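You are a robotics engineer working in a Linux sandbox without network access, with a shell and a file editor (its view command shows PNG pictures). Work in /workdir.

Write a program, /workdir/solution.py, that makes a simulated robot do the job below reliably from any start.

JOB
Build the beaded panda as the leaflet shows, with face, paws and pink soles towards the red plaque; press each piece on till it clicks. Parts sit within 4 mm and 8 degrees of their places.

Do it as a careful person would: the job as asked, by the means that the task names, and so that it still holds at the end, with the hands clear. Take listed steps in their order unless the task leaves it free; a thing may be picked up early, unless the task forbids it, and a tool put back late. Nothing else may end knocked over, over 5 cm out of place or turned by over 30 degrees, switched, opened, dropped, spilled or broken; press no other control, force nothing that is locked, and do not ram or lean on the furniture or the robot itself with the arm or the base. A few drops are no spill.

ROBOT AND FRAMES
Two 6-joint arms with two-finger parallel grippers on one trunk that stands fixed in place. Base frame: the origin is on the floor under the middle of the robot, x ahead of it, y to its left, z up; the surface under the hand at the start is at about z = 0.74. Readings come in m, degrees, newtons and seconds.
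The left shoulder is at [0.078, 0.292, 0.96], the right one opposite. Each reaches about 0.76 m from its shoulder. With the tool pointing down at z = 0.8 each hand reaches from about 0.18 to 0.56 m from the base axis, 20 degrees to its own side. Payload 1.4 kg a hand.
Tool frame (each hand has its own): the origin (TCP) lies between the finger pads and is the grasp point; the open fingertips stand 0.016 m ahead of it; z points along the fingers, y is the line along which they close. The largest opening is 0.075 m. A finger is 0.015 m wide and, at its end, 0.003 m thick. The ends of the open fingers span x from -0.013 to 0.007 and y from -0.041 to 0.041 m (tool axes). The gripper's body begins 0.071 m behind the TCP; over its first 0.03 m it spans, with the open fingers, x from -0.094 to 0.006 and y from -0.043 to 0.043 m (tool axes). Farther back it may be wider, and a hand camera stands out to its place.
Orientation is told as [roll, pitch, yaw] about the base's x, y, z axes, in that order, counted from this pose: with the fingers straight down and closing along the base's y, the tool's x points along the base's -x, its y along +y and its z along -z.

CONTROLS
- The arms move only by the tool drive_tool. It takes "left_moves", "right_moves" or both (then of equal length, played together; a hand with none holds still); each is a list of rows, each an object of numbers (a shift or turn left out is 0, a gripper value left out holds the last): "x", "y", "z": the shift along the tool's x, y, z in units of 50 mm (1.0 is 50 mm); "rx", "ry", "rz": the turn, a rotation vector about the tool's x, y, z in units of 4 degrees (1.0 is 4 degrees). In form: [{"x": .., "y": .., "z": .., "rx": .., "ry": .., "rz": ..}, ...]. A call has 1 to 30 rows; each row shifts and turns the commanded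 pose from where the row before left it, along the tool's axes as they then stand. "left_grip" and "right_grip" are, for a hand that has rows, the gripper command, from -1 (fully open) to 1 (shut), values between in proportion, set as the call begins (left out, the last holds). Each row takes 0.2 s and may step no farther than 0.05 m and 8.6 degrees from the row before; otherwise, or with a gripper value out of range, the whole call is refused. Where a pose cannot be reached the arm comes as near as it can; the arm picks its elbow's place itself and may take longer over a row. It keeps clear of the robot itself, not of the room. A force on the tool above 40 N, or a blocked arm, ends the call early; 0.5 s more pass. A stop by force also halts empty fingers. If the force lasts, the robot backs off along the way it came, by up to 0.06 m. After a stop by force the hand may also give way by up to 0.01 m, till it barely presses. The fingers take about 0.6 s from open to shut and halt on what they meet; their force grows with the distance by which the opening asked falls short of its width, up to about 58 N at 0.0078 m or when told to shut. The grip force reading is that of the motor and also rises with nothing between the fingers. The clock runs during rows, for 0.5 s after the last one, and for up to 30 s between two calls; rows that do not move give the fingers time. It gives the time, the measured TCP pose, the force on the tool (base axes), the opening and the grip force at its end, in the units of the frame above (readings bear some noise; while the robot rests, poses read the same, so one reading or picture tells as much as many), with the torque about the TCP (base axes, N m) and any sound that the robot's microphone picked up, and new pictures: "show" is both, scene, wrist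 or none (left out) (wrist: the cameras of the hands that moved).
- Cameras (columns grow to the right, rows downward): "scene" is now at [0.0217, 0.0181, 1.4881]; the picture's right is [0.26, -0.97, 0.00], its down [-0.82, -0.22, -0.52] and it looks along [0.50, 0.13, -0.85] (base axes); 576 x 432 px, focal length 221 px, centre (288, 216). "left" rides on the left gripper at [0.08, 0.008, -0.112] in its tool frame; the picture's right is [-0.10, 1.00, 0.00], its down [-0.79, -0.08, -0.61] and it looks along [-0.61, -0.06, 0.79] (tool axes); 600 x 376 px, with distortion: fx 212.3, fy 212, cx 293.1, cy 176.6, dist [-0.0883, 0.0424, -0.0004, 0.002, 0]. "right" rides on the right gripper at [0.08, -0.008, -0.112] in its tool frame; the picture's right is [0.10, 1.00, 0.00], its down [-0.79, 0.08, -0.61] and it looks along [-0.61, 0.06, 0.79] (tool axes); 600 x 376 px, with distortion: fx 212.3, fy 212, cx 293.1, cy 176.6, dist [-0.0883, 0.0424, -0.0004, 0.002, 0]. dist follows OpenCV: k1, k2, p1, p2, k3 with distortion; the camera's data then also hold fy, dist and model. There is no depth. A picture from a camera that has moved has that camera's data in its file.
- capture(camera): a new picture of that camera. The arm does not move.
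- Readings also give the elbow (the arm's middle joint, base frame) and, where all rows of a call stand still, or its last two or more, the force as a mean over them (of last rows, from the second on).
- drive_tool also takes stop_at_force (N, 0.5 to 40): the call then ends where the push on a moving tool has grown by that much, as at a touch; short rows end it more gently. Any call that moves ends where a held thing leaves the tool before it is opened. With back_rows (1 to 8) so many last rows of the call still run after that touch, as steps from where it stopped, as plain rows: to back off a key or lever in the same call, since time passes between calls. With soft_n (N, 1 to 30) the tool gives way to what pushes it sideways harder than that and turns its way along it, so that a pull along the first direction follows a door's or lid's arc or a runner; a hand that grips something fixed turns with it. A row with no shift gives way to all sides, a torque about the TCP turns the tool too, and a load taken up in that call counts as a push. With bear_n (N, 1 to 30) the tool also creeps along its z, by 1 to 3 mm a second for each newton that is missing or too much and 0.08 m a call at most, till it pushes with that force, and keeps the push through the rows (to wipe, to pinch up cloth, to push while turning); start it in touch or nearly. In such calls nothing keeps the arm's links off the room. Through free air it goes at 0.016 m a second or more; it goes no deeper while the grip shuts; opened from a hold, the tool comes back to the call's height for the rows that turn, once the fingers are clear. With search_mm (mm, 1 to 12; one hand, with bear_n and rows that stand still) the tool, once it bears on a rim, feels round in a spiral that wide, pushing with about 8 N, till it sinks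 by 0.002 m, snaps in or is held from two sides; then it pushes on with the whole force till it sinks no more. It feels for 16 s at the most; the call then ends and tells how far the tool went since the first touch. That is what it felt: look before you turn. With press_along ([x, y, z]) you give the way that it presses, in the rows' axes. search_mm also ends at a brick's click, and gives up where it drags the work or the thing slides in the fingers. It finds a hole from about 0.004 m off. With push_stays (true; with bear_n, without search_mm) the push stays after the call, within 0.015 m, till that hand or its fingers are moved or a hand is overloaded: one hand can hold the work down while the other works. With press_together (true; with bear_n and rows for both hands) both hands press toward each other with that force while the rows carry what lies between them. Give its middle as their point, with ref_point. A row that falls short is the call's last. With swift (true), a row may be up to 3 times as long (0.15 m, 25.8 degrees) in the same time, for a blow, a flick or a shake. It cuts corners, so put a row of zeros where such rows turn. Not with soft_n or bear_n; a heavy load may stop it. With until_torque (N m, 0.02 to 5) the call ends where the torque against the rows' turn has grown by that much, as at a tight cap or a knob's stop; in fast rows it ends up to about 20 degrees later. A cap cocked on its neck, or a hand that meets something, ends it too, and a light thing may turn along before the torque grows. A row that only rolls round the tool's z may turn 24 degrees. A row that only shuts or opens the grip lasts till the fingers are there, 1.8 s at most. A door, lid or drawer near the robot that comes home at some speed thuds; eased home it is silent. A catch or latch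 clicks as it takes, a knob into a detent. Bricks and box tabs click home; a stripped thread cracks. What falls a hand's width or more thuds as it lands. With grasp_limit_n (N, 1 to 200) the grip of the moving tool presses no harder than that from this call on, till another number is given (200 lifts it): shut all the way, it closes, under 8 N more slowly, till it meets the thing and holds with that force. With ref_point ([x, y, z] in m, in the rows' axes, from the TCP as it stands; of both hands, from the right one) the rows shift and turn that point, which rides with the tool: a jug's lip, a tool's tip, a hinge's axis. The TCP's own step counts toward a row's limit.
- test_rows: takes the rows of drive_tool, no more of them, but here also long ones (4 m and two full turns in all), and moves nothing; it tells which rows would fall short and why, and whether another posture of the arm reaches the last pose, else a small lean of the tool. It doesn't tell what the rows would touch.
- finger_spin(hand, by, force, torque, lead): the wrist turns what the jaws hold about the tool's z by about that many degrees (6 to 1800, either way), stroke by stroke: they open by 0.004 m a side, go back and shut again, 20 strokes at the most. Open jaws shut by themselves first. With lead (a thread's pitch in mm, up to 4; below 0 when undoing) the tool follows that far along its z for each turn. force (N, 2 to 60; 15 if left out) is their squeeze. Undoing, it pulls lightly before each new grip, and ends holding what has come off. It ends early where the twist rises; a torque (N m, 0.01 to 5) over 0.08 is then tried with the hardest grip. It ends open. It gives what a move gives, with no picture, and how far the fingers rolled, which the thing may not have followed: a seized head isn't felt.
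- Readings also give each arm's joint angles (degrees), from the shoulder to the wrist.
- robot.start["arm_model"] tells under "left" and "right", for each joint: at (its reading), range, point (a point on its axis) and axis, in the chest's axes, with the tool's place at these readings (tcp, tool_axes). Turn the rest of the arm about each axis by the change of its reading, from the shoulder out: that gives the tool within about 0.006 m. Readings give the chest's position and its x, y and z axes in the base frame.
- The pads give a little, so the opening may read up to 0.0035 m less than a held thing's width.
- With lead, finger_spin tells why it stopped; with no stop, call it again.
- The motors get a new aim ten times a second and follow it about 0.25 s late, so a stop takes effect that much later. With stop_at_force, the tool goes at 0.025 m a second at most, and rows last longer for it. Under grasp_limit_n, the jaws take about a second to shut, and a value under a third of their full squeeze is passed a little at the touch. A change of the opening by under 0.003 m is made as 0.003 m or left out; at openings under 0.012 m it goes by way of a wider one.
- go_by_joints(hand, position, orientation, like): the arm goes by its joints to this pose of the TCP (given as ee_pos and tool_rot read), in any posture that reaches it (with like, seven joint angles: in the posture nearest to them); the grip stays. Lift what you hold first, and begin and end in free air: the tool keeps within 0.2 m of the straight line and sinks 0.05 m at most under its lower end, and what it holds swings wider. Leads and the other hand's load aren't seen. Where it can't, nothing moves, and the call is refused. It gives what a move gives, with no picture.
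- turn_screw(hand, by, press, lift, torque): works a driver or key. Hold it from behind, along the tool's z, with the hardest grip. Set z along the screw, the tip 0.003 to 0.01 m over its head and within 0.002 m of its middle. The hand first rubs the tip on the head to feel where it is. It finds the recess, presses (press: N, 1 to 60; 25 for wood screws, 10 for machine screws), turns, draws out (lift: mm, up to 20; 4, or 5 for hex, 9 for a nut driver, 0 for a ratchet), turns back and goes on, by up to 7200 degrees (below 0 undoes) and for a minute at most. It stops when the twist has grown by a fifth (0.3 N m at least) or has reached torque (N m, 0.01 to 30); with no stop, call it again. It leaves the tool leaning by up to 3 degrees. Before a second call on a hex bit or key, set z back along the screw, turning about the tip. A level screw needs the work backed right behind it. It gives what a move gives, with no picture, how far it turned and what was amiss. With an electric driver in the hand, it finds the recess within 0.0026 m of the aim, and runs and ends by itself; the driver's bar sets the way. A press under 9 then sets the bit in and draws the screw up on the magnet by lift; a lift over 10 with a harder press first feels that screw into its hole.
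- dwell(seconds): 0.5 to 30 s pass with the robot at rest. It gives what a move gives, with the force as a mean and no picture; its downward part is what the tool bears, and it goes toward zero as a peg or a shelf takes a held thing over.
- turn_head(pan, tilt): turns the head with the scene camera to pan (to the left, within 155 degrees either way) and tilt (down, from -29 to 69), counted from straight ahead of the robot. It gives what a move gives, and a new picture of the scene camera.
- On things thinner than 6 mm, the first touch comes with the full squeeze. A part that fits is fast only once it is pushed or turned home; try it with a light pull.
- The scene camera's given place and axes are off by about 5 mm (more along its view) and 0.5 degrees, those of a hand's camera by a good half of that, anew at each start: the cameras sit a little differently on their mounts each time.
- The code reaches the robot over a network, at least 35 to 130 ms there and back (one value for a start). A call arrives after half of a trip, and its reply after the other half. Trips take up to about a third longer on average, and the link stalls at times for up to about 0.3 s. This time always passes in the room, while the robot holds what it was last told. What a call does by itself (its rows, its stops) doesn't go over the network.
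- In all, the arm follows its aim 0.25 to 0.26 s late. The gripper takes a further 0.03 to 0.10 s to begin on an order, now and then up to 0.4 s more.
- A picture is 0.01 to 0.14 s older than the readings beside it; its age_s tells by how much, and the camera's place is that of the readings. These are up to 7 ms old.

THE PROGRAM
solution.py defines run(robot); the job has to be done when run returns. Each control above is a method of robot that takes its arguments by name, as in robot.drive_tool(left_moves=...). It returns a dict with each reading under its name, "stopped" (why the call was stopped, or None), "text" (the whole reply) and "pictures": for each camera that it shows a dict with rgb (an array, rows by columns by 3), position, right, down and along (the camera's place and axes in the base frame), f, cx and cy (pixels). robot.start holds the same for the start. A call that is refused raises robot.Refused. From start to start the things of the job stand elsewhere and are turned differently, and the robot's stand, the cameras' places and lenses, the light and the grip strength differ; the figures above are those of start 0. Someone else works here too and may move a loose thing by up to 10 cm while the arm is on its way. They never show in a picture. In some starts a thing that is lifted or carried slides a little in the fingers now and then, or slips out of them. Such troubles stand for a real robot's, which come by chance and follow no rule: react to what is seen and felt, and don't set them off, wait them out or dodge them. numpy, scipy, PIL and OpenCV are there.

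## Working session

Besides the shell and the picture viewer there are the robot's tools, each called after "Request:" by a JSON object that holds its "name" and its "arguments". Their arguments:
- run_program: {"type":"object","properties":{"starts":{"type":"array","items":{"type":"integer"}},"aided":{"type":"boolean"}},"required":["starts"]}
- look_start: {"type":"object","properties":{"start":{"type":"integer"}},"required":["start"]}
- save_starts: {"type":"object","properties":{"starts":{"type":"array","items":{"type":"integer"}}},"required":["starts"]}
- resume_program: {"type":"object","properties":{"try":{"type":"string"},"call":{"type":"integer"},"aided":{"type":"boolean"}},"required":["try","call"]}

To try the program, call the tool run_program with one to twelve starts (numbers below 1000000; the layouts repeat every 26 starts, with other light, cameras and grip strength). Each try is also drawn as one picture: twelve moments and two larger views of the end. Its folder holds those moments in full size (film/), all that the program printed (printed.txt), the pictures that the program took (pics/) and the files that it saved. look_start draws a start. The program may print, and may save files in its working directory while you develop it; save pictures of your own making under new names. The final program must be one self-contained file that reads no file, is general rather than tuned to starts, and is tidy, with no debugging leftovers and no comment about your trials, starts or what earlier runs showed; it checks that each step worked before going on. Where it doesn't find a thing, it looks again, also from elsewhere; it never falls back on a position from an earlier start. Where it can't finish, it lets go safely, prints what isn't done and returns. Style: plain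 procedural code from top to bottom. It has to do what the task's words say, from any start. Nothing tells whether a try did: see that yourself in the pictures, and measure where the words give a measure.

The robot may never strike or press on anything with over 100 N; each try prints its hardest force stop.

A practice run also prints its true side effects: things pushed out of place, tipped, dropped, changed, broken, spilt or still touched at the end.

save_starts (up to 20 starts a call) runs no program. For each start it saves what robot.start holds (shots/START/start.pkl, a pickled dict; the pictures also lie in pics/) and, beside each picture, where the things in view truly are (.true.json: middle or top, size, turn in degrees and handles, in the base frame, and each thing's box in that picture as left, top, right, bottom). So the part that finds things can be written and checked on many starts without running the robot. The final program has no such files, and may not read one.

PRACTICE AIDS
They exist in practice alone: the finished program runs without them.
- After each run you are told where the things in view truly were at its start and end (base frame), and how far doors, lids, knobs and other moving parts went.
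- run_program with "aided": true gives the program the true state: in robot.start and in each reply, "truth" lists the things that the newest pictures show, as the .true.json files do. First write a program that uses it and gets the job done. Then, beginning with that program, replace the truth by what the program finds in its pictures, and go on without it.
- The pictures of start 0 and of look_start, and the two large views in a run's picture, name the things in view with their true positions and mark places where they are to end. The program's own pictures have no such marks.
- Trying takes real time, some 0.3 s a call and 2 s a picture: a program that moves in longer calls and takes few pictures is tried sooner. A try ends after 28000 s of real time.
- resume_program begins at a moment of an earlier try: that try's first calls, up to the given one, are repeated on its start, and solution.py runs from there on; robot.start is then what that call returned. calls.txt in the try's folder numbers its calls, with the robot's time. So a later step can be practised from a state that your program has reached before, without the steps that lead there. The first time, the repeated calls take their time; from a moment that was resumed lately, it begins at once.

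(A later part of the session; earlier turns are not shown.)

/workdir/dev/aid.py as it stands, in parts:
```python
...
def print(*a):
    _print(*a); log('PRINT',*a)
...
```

Request:
{"name": "run_program", "arguments": {"starts": [0,1,2,3,4,5,6,7,8,9,10,11], "aided": true}}

```text
start 0: the program ran to its end; ended at 629 s after 395 calls; force stops 0; side effects: none; picture: runs/031_start0/film.png
truly, at the start (base frame, m): panda plinth middle [0.444, 0.236, 0.757], turned 14.0 degrees; panda body middle [0.576, 0.165, 0.769], turned -11.0 degrees; panda shoulder yoke middle [0.575, -0.123, 0.753], turned 78.0 degrees; panda head middle [0.59, 0.33, 0.765], turned -121.0 degrees; panda ear middle [0.574, -0.017, 0.749], turned -149.0 degrees; panda foot middle [0.399, 0.076, 0.751], turned -150.0 degrees; panda ear middle [0.509, -0.204, 0.749], turned 151.0 degrees; panda foot middle [0.3, 0.157, 0.751], turned -66.0 degrees; panda tail middle [0.444, 0.385, 0.749], turned -59.0 degrees; bamboo stalk middle [0.393, -0.114, 0.808], turned -60.0 degrees; bamboo sprig middle [0.502, 0.038, 0.753], turned -152.0 degrees; stalk holder middle [0.393, -0.114, 0.755], turned -60.0 degrees
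truly, at the end (base frame, m): panda plinth middle [0.437, 0.236, 0.757], turned 16.0 degrees; panda body middle [0.578, 0.163, 0.769], turned -9.0 degrees; panda shoulder yoke middle [0.575, -0.123, 0.753], turned 78.0 degrees; panda head middle [0.59, 0.33, 0.765], turned -121.0 degrees; panda foot middle [0.399, 0.076, 0.751], turned -150.0 degrees; panda ear middle [0.509, -0.204, 0.749], turned 151.0 degrees; panda foot middle [0.3, 0.157, 0.751], turned -66.0 degrees; bamboo stalk middle [0.488, 0.237, 0.824], turned -57.0 degrees; bamboo sprig middle [0.495, 0.239, 0.891], turned 15.0 degrees
the held thing left the tool
the held thing left the tool
the sprig is not where it seemed to be
The panda is built.

start 1: the program ran to its end; ended at 1517 s after 910 calls; force stops 0; side effects: panda foot0 on the floor; picture: runs/031_start1/film.png
truly, at the start (base frame, m): panda plinth middle [0.501, 0.023, 0.757], turned -102.0 degrees; panda body middle [0.435, 0.267, 0.769], turned -144.0 degrees; panda shoulder yoke middle [0.436, -0.264, 0.753], turned -73.0 degrees; panda head middle [0.31, 0.105, 0.765], turned 94.0 degrees; panda ear middle [0.399, -0.094, 0.749], turned -117.0 degrees; panda foot middle [0.559, 0.246, 0.751], turned 98.0 degrees; panda ear middle [0.442, -0.114, 0.749], turned -171.0 degrees; panda foot middle [0.372, 0.052, 0.751], turned 175.0 degrees; panda tail middle [0.445, -0.174, 0.749], turned 118.0 degrees; bamboo stalk middle [0.35, -0.19, 0.808], turned -95.0 degrees; bamboo sprig middle [0.323, 0.201, 0.753], turned 154.0 degrees; stalk holder middle [0.35, -0.19, 0.755], turned -95.0 degrees
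truly, at the end (base frame, m): panda plinth middle [0.484, 0.074, 0.757], turned -93.0 degrees; panda body middle [0.486, 0.086, 0.791], turned 123.0 degrees; panda shoulder yoke middle [0.436, -0.264, 0.753], turned -73.0 degrees; panda head middle [0.31, 0.105, 0.765], turned 94.0 degrees; panda ear middle [0.326, -0.033, 0.749], turned 137.0 degrees; panda foot middle [0.482, 0.046, 0.772], turned 34.0 degrees; panda tail middle [0.451, -0.172, 0.749], turned 122.0 degrees; bamboo stalk middle [0.35, -0.19, 0.808], turned -95.0 degrees; bamboo sprig middle [0.323, 0.201, 0.753], turned 154.0 degrees; stalk holder middle [0.35, -0.19, 0.755], turned -95.0 degrees
stopped in row 2 (left hand): the held thing left the tool; the commanded pose is now the measured one
the held thing left the tool
the held thing left the tool
the fingers did not close on the foot
the foot has slid in the fingers
the fingers did not close on the foot
the foot has been moved
the fingers did not close on the foot
the fingers did not close on the foot
the fingers did not close on the foot
Not done: foot, tail

start 2: the program ran to its end; ended at 1110 s after 710 calls; force stops 0; side effects: none; picture: runs/031_start2/film.png
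truly, at the start (base frame, m): panda plinth middle [0.558, 0.17, 0.757], turned -133.0 degrees; panda body middle [0.497, 0.377, 0.769], turned -39.0 degrees; panda shoulder yoke middle [0.258, 0.087, 0.753], turned -131.0 degrees; panda head middle [0.392, 0.264, 0.765], turned -47.0 degrees; panda foot middle [0.316, 0.241, 0.751], turned 118.0 degrees; panda ear middle [0.565, -0.028, 0.749], turned 149.0 degrees; panda foot middle [0.483, 0.043, 0.751], turned 5.0 degrees; panda tail middle [0.331, 0.087, 0.749], turned -22.0 degrees; bamboo stalk middle [0.497, -0.093, 0.808], turned -112.0 degrees; bamboo sprig middle [0.406, -0.038, 0.753], turned 36.0 degrees; stalk holder middle [0.497, -0.093, 0.755], turned -112.0 degrees
truly, at the end (base frame, m): panda plinth middle [0.556, 0.172, 0.757], turned -133.0 degrees; panda body middle [0.566, 0.179, 0.791], turned 175.0 degrees; panda shoulder yoke middle [0.56, 0.185, 0.826], turned -133.0 degrees; panda head middle [0.564, 0.181, 0.857], turned -132.0 degrees; panda ear middle [0.533, 0.03, 0.749], turned 18.0 degrees; panda foot middle [0.316, 0.241, 0.751], turned 118.0 degrees; panda ear middle [0.565, -0.028, 0.749], turned 149.0 degrees; panda foot middle [0.483, 0.043, 0.751], turned 5.0 degrees; panda tail middle [0.331, 0.087, 0.749], turned -22.0 degrees; bamboo stalk middle [0.497, -0.093, 0.808], turned -112.0 degrees; bamboo sprig middle [0.406, -0.038, 0.753], turned 36.0 degrees
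the held thing left the tool
the held thing left the tool
the held thing left the tool
the head is not where it seemed to be
The panda is built.

start 3: the program ran to its end; ended at 875 s after 518 calls; force stops 0; side effects: none; picture: runs/031_start3/film.png
truly, at the start (base frame, m): panda plinth middle [0.406, 0.11, 0.757], turned -76.0 degrees; panda body middle [0.497, 0.302, 0.769], turned -43.0 degrees; panda shoulder yoke middle [0.488, -0.019, 0.753], turned 179.0 degrees; panda head middle [0.238, 0.224, 0.765], turned 4.0 degrees; panda ear middle [0.567, 0.1, 0.749], turned 109.0 degrees; panda foot middle [0.297, -0.017, 0.751], turned -22.0 degrees; panda ear middle [0.226, -0.139, 0.749], turned -58.0 degrees; panda foot middle [0.35, -0.068, 0.751], turned 146.0 degrees; panda tail middle [0.311, 0.271, 0.749], turned 78.0 degrees; bamboo stalk middle [0.45, -0.125, 0.808], turned -56.0 degrees; bamboo sprig middle [0.352, -0.154, 0.753], turned -73.0 degrees; stalk holder middle [0.45, -0.125, 0.755], turned -56.0 degrees
truly, at the end (base frame, m): panda plinth middle [0.406, 0.11, 0.757], turned -76.0 degrees; panda body middle [0.497, 0.302, 0.769], turned -43.0 degrees; panda shoulder yoke middle [0.488, -0.019, 0.753], turned 179.0 degrees; panda head middle [0.238, 0.224, 0.765], turned 4.0 degrees; panda ear middle [0.567, 0.1, 0.749], turned 109.0 degrees; panda foot middle [0.297, -0.017, 0.751], turned -22.0 degrees; panda ear middle [0.226, -0.139, 0.749], turned -58.0 degrees; panda foot middle [0.35, -0.068, 0.751], turned 146.0 degrees; panda tail middle [0.311, 0.271, 0.749], turned 78.0 degrees; bamboo stalk middle [0.406, 0.058, 0.824], turned -176.0 degrees; bamboo sprig middle [0.408, 0.051, 0.891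], turned -76.0 degrees
the held thing left the tool
the held thing left the tool
the held thing left the tool
the sprig is not where it seemed to be
the sprig is not where it seemed to be
the sprig is not where it seemed to be
the sprig is not where it seemed to be
The panda is built.

start 4: the program ran to its end; ended at 1317 s after 483 calls; force stops 0; side effects: none; picture: runs/031_start4/film.png
truly, at the start (base frame, m): panda plinth middle [0.468, 0.047, 0.757], turned 16.0 degrees; panda body middle [0.277, 0.127, 0.769], turned 34.0 degrees; panda shoulder yoke middle [0.478, -0.229, 0.753], turned -92.0 degrees; panda head middle [0.547, 0.354, 0.765], turned 30.0 degrees; panda ear middle [0.573, 0.176, 0.749], turned -96.0 degrees; panda foot middle [0.518, 0.175, 0.751], turned -59.0 degrees; panda ear middle [0.226, -0.076, 0.749], turned 134.0 degrees; panda foot middle [0.204, 0.186, 0.751], turned 72.0 degrees; panda tail middle [0.435, 0.24, 0.749], turned -105.0 degrees; bamboo stalk middle [0.493, -0.106, 0.808], turned -107.0 degrees; bamboo sprig middle [0.382, -0.162, 0.753], turned -61.0 degrees; stalk holder middle [0.493, -0.106, 0.755], turned -107.0 degrees; leaflet middle [0.704, -0.019, 0.873], turned -92.0 degrees; sample sign middle [0.615, 0.398, 0.757], turned -84.0 degrees
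truly, at the end (base frame, m): panda plinth middle [0.468, 0.047, 0.757], turned 16.0 degrees; panda body middle [0.516, 0.105, 0.791], turned 53.0 degrees; panda shoulder yoke middle [0.478, -0.229, 0.753], turned -92.0 degrees; panda head middle [0.547, 0.354, 0.765], turned 30.0 degrees; panda ear middle [0.573, 0.176, 0.749], turned -96.0 degrees; panda foot middle [0.518, 0.175, 0.751], turned -59.0 degrees; panda ear middle [0.226, -0.076, 0.749], turned 134.0 degrees; panda foot middle [0.204, 0.186, 0.751], turned 72.0 degrees; panda tail middle [0.435, 0.24, 0.749], turned -105.0 degrees; bamboo stalk middle [0.493, -0.106, 0.808], turned -107.0 degrees; bamboo sprig middle [0.382, -0.162, 0.753], turned -61.0 degrees
the held thing left the tool
the head is not where it seemed to be
the body is not where it seemed to be
the head is not where it seemed to be
the body is not where it seemed to be
the body is not where it seemed to be
the body is not where it seemed to be
Not done: body, foot, tail

start 5: the program ran to its end; ended at 1533 s after 936 calls; force stops 0; side effects: none; picture: runs/031_start5/film.png
truly, at the start (base frame, m): panda plinth middle [0.477, 0.048, 0.757], turned -90.0 degrees; panda body middle [0.35, 0.118, 0.769], turned -116.0 degrees; panda shoulder yoke middle [0.59, -0.188, 0.753], turned 55.0 degrees; panda head middle [0.511, 0.215, 0.765], turned 179.0 degrees; panda ear middle [0.557, -0.285, 0.749], turned 86.0 degrees; panda foot middle [0.271, -0.027, 0.751], turned -96.0 degrees; panda ear middle [0.368, -0.021, 0.749], turned -65.0 degrees; panda foot middle [0.579, -0.086, 0.751], turned 35.0 degrees; panda tail middle [0.498, -0.253, 0.749], turned -143.0 degrees; bamboo stalk middle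 [0.45, -0.11, 0.808], turned -79.0 degrees; bamboo sprig middle [0.618, 0.006, 0.753], turned -135.0 degrees; stalk holder middle [0.45, -0.11, 0.755], turned -79.0 degrees; sample sign middle [0.665, 0.298, 0.757], turned -84.0 degrees
truly, at the end (base frame, m): panda plinth middle [0.479, 0.049, 0.757], turned -90.0 degrees; panda body middle [0.481, 0.061, 0.791], turned 154.0 degrees; panda shoulder yoke middle [0.472, 0.06, 0.826], turned -89.0 degrees; panda head middle [0.478, 0.061, 0.857], turned -91.0 degrees; panda ear middle [0.637, -0.148, 0.751], turned -92.0 degrees; panda foot middle [0.271, -0.027, 0.751], turned -96.0 degrees; panda ear middle [0.52, 0.019, 0.771], turned -145.0 degrees; panda foot middle [0.58, -0.081, 0.751], turned 30.0 degrees; panda tail middle [0.498, -0.253, 0.749], turned -143.0 degrees; bamboo stalk middle [0.45, -0.11, 0.808], turned -79.0 degrees; bamboo sprig middle [0.618, 0.006, 0.753], turned -135.0 degrees
the held thing left the tool
the head is not where it seemed to be
the fingers did not close on the ear
no clear way for the right hand
the fingers did not close on the ear
the fingers did not close on the ear
the held thing left the tool
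the held thing left the tool
Not done: ear

start 6: the program ran to its end; ended at 1539 s after 824 calls; force stops 0; side effects: none; picture: runs/031_start6/film.png
truly, at the start (base frame, m): panda plinth middle [0.561, 0.109, 0.757], turned -94.0 degrees; panda body middle [0.364, 0.296, 0.769], turned -135.0 degrees; panda shoulder yoke middle [0.412, 0.08, 0.753], turned 127.0 degrees; panda head middle [0.551, 0.386, 0.765], turned -74.0 degrees; panda ear middle [0.435, -0.177, 0.749], turned 156.0 degrees; panda foot middle [0.605, 0.256, 0.751], turned 100.0 degrees; panda ear middle [0.407, -0.007, 0.749], turned 31.0 degrees; panda foot middle [0.301, -0.06, 0.751], turned -7.0 degrees; panda tail middle [0.422, 0.202, 0.749], turned 145.0 degrees; bamboo stalk middle [0.47, -0.105, 0.808], turned -62.0 degrees; bamboo sprig middle [0.56, -0.017, 0.753], turned 30.0 degrees; stalk holder middle [0.47, -0.105, 0.755], turned -62.0 degrees; sample sign middle [0.715, 0.398, 0.757], turned -84.0 degrees
truly, at the end (base frame, m): panda plinth middle [0.563, 0.11, 0.757], turned -93.0 degrees; panda body middle [0.364, 0.296, 0.769], turned -135.0 degrees; panda shoulder yoke middle [0.401, 0.076, 0.753], turned 106.0 degrees; panda head middle [0.551, 0.386, 0.765], turned -74.0 degrees; panda ear middle [0.435, -0.177, 0.749], turned 156.0 degrees; panda foot middle [0.605, 0.256, 0.751], turned 100.0 degrees; panda ear middle [0.407, -0.007, 0.749], turned 31.0 degrees; panda foot middle [0.301, -0.06, 0.751], turned -7.0 degrees; panda tail middle [0.422, 0.202, 0.749], turned 145.0 degrees; bamboo stalk middle [0.548, 0.061, 0.824], turned 163.0 degrees; bamboo sprig middle [0.433, -0.055, 0.755], turned -64.0 degrees
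the held thing left the tool
the fingers did not close on the stalk
the held thing left the tool
Not done: sprig

start 7: the program ran to its end; ended at 1617 s after 1121 calls; force stops 0; side effects: none; picture: runs/031_start7/film.png
truly, at the start (base frame, m): panda plinth middle [0.509, 0.072, 0.757], turned 86.0 degrees; panda body middle [0.446, 0.226, 0.769], turned -19.0 degrees; panda shoulder yoke middle [0.329, -0.121, 0.753], turned -56.0 degrees; panda head middle [0.3, 0.227, 0.765], turned 95.0 degrees; panda ear middle [0.369, -0.233, 0.749], turned -178.0 degrees; panda foot middle [0.34, 0.095, 0.751], turned 8.0 degrees; panda ear middle [0.293, -0.035, 0.749], turned 32.0 degrees; panda foot middle [0.417, -0.035, 0.751], turned -83.0 degrees; panda tail middle [0.416, 0.142, 0.749], turned -174.0 degrees; bamboo stalk middle [0.458, -0.138, 0.808], turned -56.0 degrees; bamboo sprig middle [0.539, -0.108, 0.753], turned -6.0 degrees; stalk holder middle [0.458, -0.138, 0.755], turned -56.0 degrees
truly, at the end (base frame, m): panda plinth middle [0.512, 0.053, 0.757], turned -2.0 degrees; panda body middle [0.5, 0.055, 0.791], turned -20.0 degrees; panda shoulder yoke middle [0.329, -0.121, 0.753], turned -56.0 degrees; panda head middle [0.3, 0.228, 0.765], turned 95.0 degrees; panda ear middle [0.369, -0.233, 0.749], turned -178.0 degrees; panda foot middle [0.52, 0.015, 0.773], turned -3.0 degrees; panda ear middle [0.281, -0.025, 0.749], turned 34.0 degrees; panda foot middle [0.476, 0.017, 0.773], turned -4.0 degrees; panda tail middle [0.217, 0.374, 0.75], turned 35.0 degrees; bamboo stalk middle [0.458, -0.138, 0.808], turned -56.0 degrees; bamboo sprig middle [0.539, -0.108, 0.753], turned -6.0 degrees
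the held thing left the tool
the held thing left the tool
the held thing left the tool
the tail has slid in the fingers
the tail does not go on
stopped in row 12 (left hand): the held thing left the tool; the commanded pose is now the measured one
Not done: tail

start 8: the program ran to its end; ended at 1323 s after 860 calls; force stops 0; side effects: none; picture: runs/031_start8/film.png
truly, at the start (base frame, m): panda plinth middle [0.489, 0.223, 0.757], turned -102.0 degrees; panda body middle [0.346, 0.36, 0.769], turned -32.0 degrees; panda shoulder yoke middle [0.466, 0.05, 0.753], turned 155.0 degrees; panda head middle [0.363, 0.266, 0.765], turned 118.0 degrees; panda ear middle [0.498, -0.059, 0.749], turned -24.0 degrees; panda foot middle [0.316, 0.194, 0.751], turned 82.0 degrees; panda ear middle [0.589, 0.335, 0.749], turned 25.0 degrees; panda foot middle [0.531, 0.385, 0.751], turned -30.0 degrees; panda tail middle [0.38, 0.198, 0.749], turned 112.0 degrees; bamboo stalk middle [0.436, -0.043, 0.808], turned -90.0 degrees; bamboo sprig middle [0.58, 0.046, 0.753], turned -111.0 degrees; stalk holder middle [0.436, -0.043, 0.755], turned -90.0 degrees
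truly, at the end (base frame, m): panda plinth middle [0.489, 0.223, 0.757], turned -102.0 degrees; panda body middle [0.493, 0.234, 0.791], turned 166.0 degrees; panda shoulder yoke middle [0.485, 0.236, 0.826], turned -102.0 degrees; panda head middle [0.491, 0.235, 0.857], turned -103.0 degrees; panda ear middle [0.498, -0.059, 0.749], turned -24.0 degrees; panda foot middle [0.305, 0.192, 0.751], turned 85.0 degrees; panda ear middle [0.589, 0.335, 0.749], turned 25.0 degrees; panda foot middle [0.531, 0.385, 0.751], turned -30.0 degrees; bamboo stalk middle [0.436, -0.043, 0.808], turned -90.0 degrees; bamboo sprig middle [0.58, 0.046, 0.753], turned -111.0 degrees
the body has slipped from the fingers
the held thing left the tool
the held thing left the tool
the yoke is not where it seemed to be
the held thing left the tool
the head is not where it seemed to be
The panda is built.

start 9: the program ran to its end; ended at 1450 s after 698 calls; force stops 0; side effects: none; picture: runs/031_start9/film.png
truly, at the start (base frame, m): panda plinth middle [0.533, 0.168, 0.757], turned -89.0 degrees; panda body middle [0.423, 0.36, 0.769], turned 161.0 degrees; panda shoulder yoke middle [0.291, -0.105, 0.753], turned 63.0 degrees; panda head middle [0.29, 0.246, 0.765], turned -68.0 degrees; panda ear middle [0.427, 0.009, 0.749], turned -5.0 degrees; panda foot middle [0.289, 0.138, 0.751], turned -155.0 degrees; panda ear middle [0.498, -0.041, 0.749], turned 145.0 degrees; panda foot middle [0.415, 0.063, 0.751], turned -16.0 degrees; panda tail middle [0.302, 0.064, 0.749], turned 106.0 degrees; bamboo stalk middle [0.515, -0.168, 0.808], turned -105.0 degrees; bamboo sprig middle [0.53, 0.038, 0.753], turned 108.0 degrees; stalk holder middle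 [0.515, -0.168, 0.755], turned -105.0 degrees
truly, at the end (base frame, m): panda plinth middle [0.531, 0.169, 0.757], turned -90.0 degrees; panda body middle [0.423, 0.36, 0.769], turned 161.0 degrees; panda shoulder yoke middle [0.291, -0.105, 0.753], turned 63.0 degrees; panda head middle [0.29, 0.246, 0.765], turned -68.0 degrees; panda ear middle [0.427, 0.009, 0.749], turned -5.0 degrees; panda foot middle [0.289, 0.138, 0.751], turned -155.0 degrees; panda ear middle [0.498, -0.041, 0.749], turned 145.0 degrees; panda foot middle [0.415, 0.063, 0.751], turned -16.0 degrees; panda tail middle [0.302, 0.064, 0.749], turned 106.0 degrees; bamboo stalk middle [0.559, 0.04, 0.749], turned 121.0 degrees; bamboo sprig middle [0.539, 0.013, 0.753], turned 136.0 degrees
the held thing left the tool
the fingers did not close on the stalk
Not done: stalk, sprig

start 10: the program ran to its end; ended at 1524 s after 919 calls; force stops 0; side effects: none; picture: runs/031_start10/film.png
truly, at the start (base frame, m): panda plinth middle [0.549, 0.205, 0.757], turned 94.0 degrees; panda body middle [0.511, 0.507, 0.769], turned -175.0 degrees; panda shoulder yoke middle [0.409, 0.129, 0.753], turned -38.0 degrees; panda head middle [0.558, 0.394, 0.765], turned -176.0 degrees; panda ear middle [0.446, 0.257, 0.749], turned -33.0 degrees; panda foot middle [0.509, 0.315, 0.751], turned 55.0 degrees; panda ear middle [0.482, -0.153, 0.749], turned -48.0 degrees; panda foot middle [0.673, 0.283, 0.751], turned -124.0 degrees; panda tail middle [0.653, 0.194, 0.749], turned 101.0 degrees; bamboo stalk middle [0.604, 0.076, 0.808], turned -73.0 degrees; bamboo sprig middle [0.464, 0.022, 0.753], turned 136.0 degrees; stalk holder middle [0.604, 0.076, 0.755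], turned -73.0 degrees
truly, at the end (base frame, m): panda plinth middle [0.549, 0.205, 0.757], turned 94.0 degrees; panda body middle [0.684, 0.286, 0.763], turned 43.0 degrees; panda shoulder yoke middle [0.409, 0.129, 0.753], turned -38.0 degrees; panda head middle [0.365, -0.01, 0.767], turned 61.0 degrees; panda ear middle [0.446, 0.257, 0.749], turned -33.0 degrees; panda foot middle [0.509, 0.315, 0.751], turned 55.0 degrees; panda ear middle [0.482, -0.153, 0.749], turned -48.0 degrees; panda foot middle [0.659, 0.357, 0.751], turned -79.0 degrees; panda tail middle [0.714, 0.045, 0.75], turned 172.0 degrees; bamboo stalk middle [0.604, 0.076, 0.808], turned -73.0 degrees; bamboo sprig middle [0.464, 0.022, 0.753], turned 135.0 degrees
the held thing left the tool
the body has been moved
the fingers did not close on the body
the fingers did not close on the body
the fingers did not close on the body
the head is not where it seemed to be
the head is not where it seemed to be
the fingers did not close on the body
the head is not where it seemed to be
the head is not where it seemed to be
the head is not where it seemed to be
Not done: body, foot, tail

start 11: the program ran to its end; ended at 1564 s after 975 calls; force stops 0; side effects: none; picture: runs/031_start11/film.png
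truly, at the start (base frame, m): panda plinth middle [0.448, 0.06, 0.757], turned 100.0 degrees; panda body middle [0.371, 0.194, 0.769], turned -89.0 degrees; panda shoulder yoke middle [0.582, -0.145, 0.753], turned 93.0 degrees; panda head middle [0.499, 0.232, 0.765], turned -59.0 degrees; panda ear middle [0.407, -0.212, 0.749], turned -38.0 degrees; panda foot middle [0.561, 0.305, 0.751], turned 76.0 degrees; panda ear middle [0.597, 0.058, 0.749], turned 62.0 degrees; panda foot middle [0.408, -0.094, 0.751], turned 169.0 degrees; panda tail middle [0.541, -0.316, 0.749], turned 34.0 degrees; bamboo stalk middle [0.474, -0.123, 0.808], turned -87.0 degrees; bamboo sprig middle [0.613, -0.252, 0.753], turned -12.0 degrees; stalk holder middle [0.474, -0.123, 0.755], turned -87.0 degrees
truly, at the end (base frame, m): panda plinth middle [0.447, 0.06, 0.757], turned 100.0 degrees; panda body middle [0.447, 0.048, 0.791], turned 13.0 degrees; panda shoulder yoke middle [0.456, 0.049, 0.826], turned 99.0 degrees; panda head middle [0.45, 0.048, 0.857], turned 98.0 degrees; panda foot middle [0.547, 0.319, 0.751], turned 129.0 degrees; panda foot middle [0.405, -0.096, 0.751], turned 173.0 degrees; panda tail middle [0.541, -0.316, 0.749], turned 34.0 degrees; bamboo stalk middle [0.473, -0.122, 0.808], turned -82.0 degrees; bamboo sprig middle [0.613, -0.252, 0.753], turned -12.0 degrees
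the held thing left the tool
the head does not go on
the fingers did not close on the ear
the fingers did not close on the ear
the fingers did not close on the ear
the fingers did not close on the ear
the fingers did not close on the ear
the fingers did not close on the ear
the held thing left the tool
the held thing left the tool
Not done: ear
```

```bash
cd /workdir; cat > dev/brief.py <<'E'
import sys,re
run=sys.argv[1]; t0=float(sys.argv[2]) if len(sys.argv)>2 else 0; t1=float(sys.argv[3]) if len(sys.argv)>3 else 1e9; more=len(sys.argv)>4
for l in open('/workdir/runs/%s/out.txt'%run):
    try: t=float(l[:7])
    except: print(l.rstrip()); continue
    if not t0<=t<=t1: continue
    w=l[7:]
    if not more and (w.startswith(('   ','base','calibrated')) and not w.startswith(('   lies','   spy')) or w.startswith('survey')): continue
    w=re.sub(r'\[\([0-9., ()]*\)\]','',w) if not more else w
    w=re.sub(r'doubt \[[^]]*\]','',w); w=re.sub(r' +',' ',w)
    print('%.0f'%t,w.rstrip()[:230])
E
python dev/brief.py 031_start1 250
```

```text
272 located left foot [560.5 252.6 740.8] yaw 100.7 TRUE-est [-1.5 -6.6 -0.8] yaw -2.7 tilt 0
272 plan foot left 6.9 None grasp [10.7 10. ] [315. -33. 740.] yaw 135.0 tilt 0 -> 0
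306 PRINT stopped in row 2 (left hand): the held thing left the tool; the commanded pose is now the measured one
315 plan foot right 3.2 (10, -38, 22) grasp [90. 30.] [ 10. -38. 22.] yaw 0.0 tilt 0 -> 0
374 plan foot right 5.3 (-34, -38, 22) grasp [90. 30.] [-34. -38. 22.] yaw 0.0 tilt 0 -> 0
418  lies foot -0.2 0
418 FALLEN right foot [307.6 -30.4 740.1] yaw 135.2 tilt 0 TRUE foot off [ 3.4 -7.6 1.5] tilt 0 yaw 139.0
446 located right foot [307.6 -29.7 740. ] yaw 137.9 TRUE-est [ 3.4 -8.3 -0. ] yaw 1.1 tilt 0
446 plan foot left 5.1 (-34, -38, 22) grasp [-132.1 40. ] [-34. -38. 22.] yaw 0.0 tilt 0 -> 0
456 plan foot left 5.1 (-34, -38, 22) grasp [-132.1 40. ] [-34. -38. 22.] yaw 0.0 tilt 0 -> 0
491  lies foot -0.7 0
491 FALLEN left foot [311.9 -34.6 743.4] yaw 141.8 tilt 2 TRUE foot off [-0.6 -3.5 -1.7] tilt 0 yaw 139.0
524 located left foot [310.5 -34.4 742.3] yaw 140.7 TRUE-est [ 0.5 -3.6 -2.3] yaw -1.7 tilt 0
524 plan foot left 3.5 (-34, -38, 22) grasp [-129.3 40. ] [-34. -38. 22.] yaw 0.0 tilt 0 -> 0
554 DROPPED foot at [379. 85.5 833.8] base [485.1 78.9 740. ] yaw -92.5 {((0.42, -0.501, 0.01), 125), ((0.372, 0.052, 0.751), 0)}
557 PRINT the held thing left the tool
565 plan foot right 4.5 (-34, -38, 22) grasp [90. 40.] [-34. -38. 22.] yaw 0.0 tilt 0 -> 0
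608  lies foot -0.8 0
608 FALLEN right foot [371.5 59.3 740.7] yaw 174.4 tilt 1 TRUE foot off [ 0.5 -7.5 0.9] tilt 0 yaw 175.0
641 located right foot [371. 60.4 740.8] yaw 174.9 TRUE-est [ 1. -8.4 -0.8] yaw 0.1 tilt 0
641 plan foot left 4.5 (-34, -38, 22) grasp [-95.1 40. ] [-34. -38. 22.] yaw 0.0 tilt 0 -> 0
651 plan foot left 4.5 (-34, -38, 22) grasp [-95.1 40. ] [-34. -38. 22.] yaw 0.0 tilt 0 -> 0
687  lies foot -1.1 0
687 FALLEN left foot [372.7 57.1 743.2] yaw 175.6 tilt 2 TRUE foot off [-0.6 -4.8 -1.6] tilt 0 yaw 175.0
719 located left foot [372.7 57.1 741.3] yaw 175.6 TRUE-est [-0.7 -5.1 -1.3] yaw -0.6 tilt 0
719 plan foot left 3.5 (-34, -38, 22) grasp [-94.4 40. ] [-34. -38. 22.] yaw 0.0 tilt 0 -> 0
753 DROPPED foot at [439.9 114.6 829.3] base [484.4 78.8 740. ] yaw -92.8 {((0.482, 0.046, 0.772), 163)}
757 PRINT the held thing left the tool
764 plan foot right 5.1 (-34, -38, 22) grasp [90. 40.] [-34. -38. 22.] yaw 0.0 tilt 0 -> 0
804  lies foot -4.0 89
804 FALLEN right foot [ 438.1 -100.8 747.5] yaw 36.8 tilt 88 TRUE ear off [ 2.6 -3.9 1.2] tilt 0 yaw -171.0
804 plan foot right 3.5 None grasp [-82.3 -35. ] [320.3 -18.1 740.9] yaw -123.1 tilt 88 -> 8
828 PRINT the fingers did not close on the foot
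837 plan foot right 3.5 None grasp [-82.3 -35. ] [324.3 -16.1 740.9] yaw -123.1 tilt 88 -> 8
886  lies foot -3.8 27
886 FALLEN right foot [ 440.6 -108.9 738.8] yaw 102.7 tilt 29 TRUE ear off [ 2.9 -3.7 1.9] tilt 0 yaw -171.0
886 plan foot right 0.5 None grasp [-5.8 15. ] [325. -15. 740.] yaw 170.9 tilt 29 -> 0
927 put down [325. -15. 740.] yaw 170.9 0
937 plan foot left 3.2 (10, -38, 22) grasp [-99.1 30. ] [ 10. -38. 22.] yaw 0.0 tilt 0 -> 0
979  lies foot -4.9 71
979 FALLEN left foot [335. -10. 748.3] yaw -35.1 tilt 72 TRUE ear off [-0.1 -3.4 -2.2] tilt 0 yaw -101.0
979 plan foot left 1.2 None grasp [39.2 30. ] [449. 249. 740.] yaw 27.3 tilt 72 -> 0
1004 PRINT the foot has slid in the fingers
1038 put down [397. 291. 740.] yaw 45.0 0
1044 plan foot left 8.2 None grasp [-45. 10.] [445. 243. 740.] yaw 180.0 tilt 0 -> 0
1091 plan foot left 8.2 None grasp [-45. 10.] [445. 243. 740.] yaw 180.0 tilt 0 -> 0
1125  lies foot -3.6 72
1125 FALLEN left foot [383.1 291.7 749.4] yaw 95.2 tilt 70 TRUE ear off [ 1.1 -5.1 -1.6] tilt 82 yaw -12.0
1125 plan foot left 2.1 None grasp [ 2.4 -20. ] [321. -17. 740.] yaw 37.9 tilt 70 -> 0
1144 PRINT the fingers did not close on the foot
1150 plan foot left 2.1 None grasp [ 2.4 -20. ] [321. -17. 740.] yaw 37.9 tilt 70 -> 0
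1187  lies foot -4.8 65
1187 FALLEN left foot [381.2 293.9 749.2] yaw 80.5 tilt 63 TRUE ear off [ 0.8 -5.5 -3.4] tilt 88 yaw -6.0
1187 plan foot left 0.9 None grasp [-16.1 -20. ] [321. -17. 740.] yaw 44.3 tilt 63 -> 0
1199 PRINT the foot has been moved
1206 plan foot left 0.9 None grasp [-16.1 -20. ] [321. -17. 740.] yaw 44.3 tilt 63 -> 0
1240  lies foot -2.8 91
1240 FALLEN left foot [389.1 282.6 752.8] yaw 172.2 tilt 92 TRUE ear off [-0.4 -5.9 -2.5] tilt 88 yaw -6.0
1240 plan foot left 2.4 None grasp [ 82.2 -40. ] [321. -17. 740.] yaw 29.2 tilt 92 -> 0
1286 put down [321. -17. 740.] yaw 29.2 0
1296 plan foot right 5.3 (10, -38, 22) grasp [134.2 30. ] [ 10. -38. 22.] yaw 0.0 tilt 0 -> 0
1334  lies foot -3.7 94
1334 FALLEN right foot [330.8 -17.4 749.4] yaw -74.6 tilt 93 TRUE ear off [ 2.5 -6.9 0.1] tilt 0 yaw 138.0
1334 plan foot right 13.8 None grasp [10.1 20. ] [ 322.3 -310. 744.4] yaw 143.5 tilt 93 -> 33
1353 PRINT the fingers did not close on the foot
1364 plan foot right 13.8 None grasp [10.1 20. ] [ 322.3 -312. 744.4] yaw 143.5 tilt 93 -> 33
1404  lies foot -3.2 107
1404 FALLEN right foot [332. -18.7 750.8] yaw -55.7 tilt 108 TRUE ear off [ 0.7 -8.4 1.1] tilt 0 yaw 137.0
1404 plan foot right 18.5 None grasp [12.7 20. ] [ 322.8 -313.7 746.1] yaw 154.3 tilt 108 -> 48
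1423 PRINT the fingers did not close on the foot
1433 plan foot right 18.5 None grasp [12.7 20. ] [ 322.8 -313.7 746.1] yaw 154.3 tilt 108 -> 48
1483  lies foot -3.7 107
1483 FALLEN right foot [332.4 -20.4 752. ] yaw -37.7 tilt 107 TRUE ear off [ 1. -7.6 -0.2] tilt 0 yaw 136.0
1483 plan foot right 17.6 None grasp [20. 20.] [ 322.8 -313.7 745.7] yaw 139.5 tilt 107 -> 47
1504 PRINT the fingers did not close on the foot
1514 TIME
1514 PRINT Not done: foot, tail
1514 RESULT [('foot', [(-34, -38, 22), (10, -38, 22)]), ('tail', [(-12, 44, 22)])] ['tail']
```

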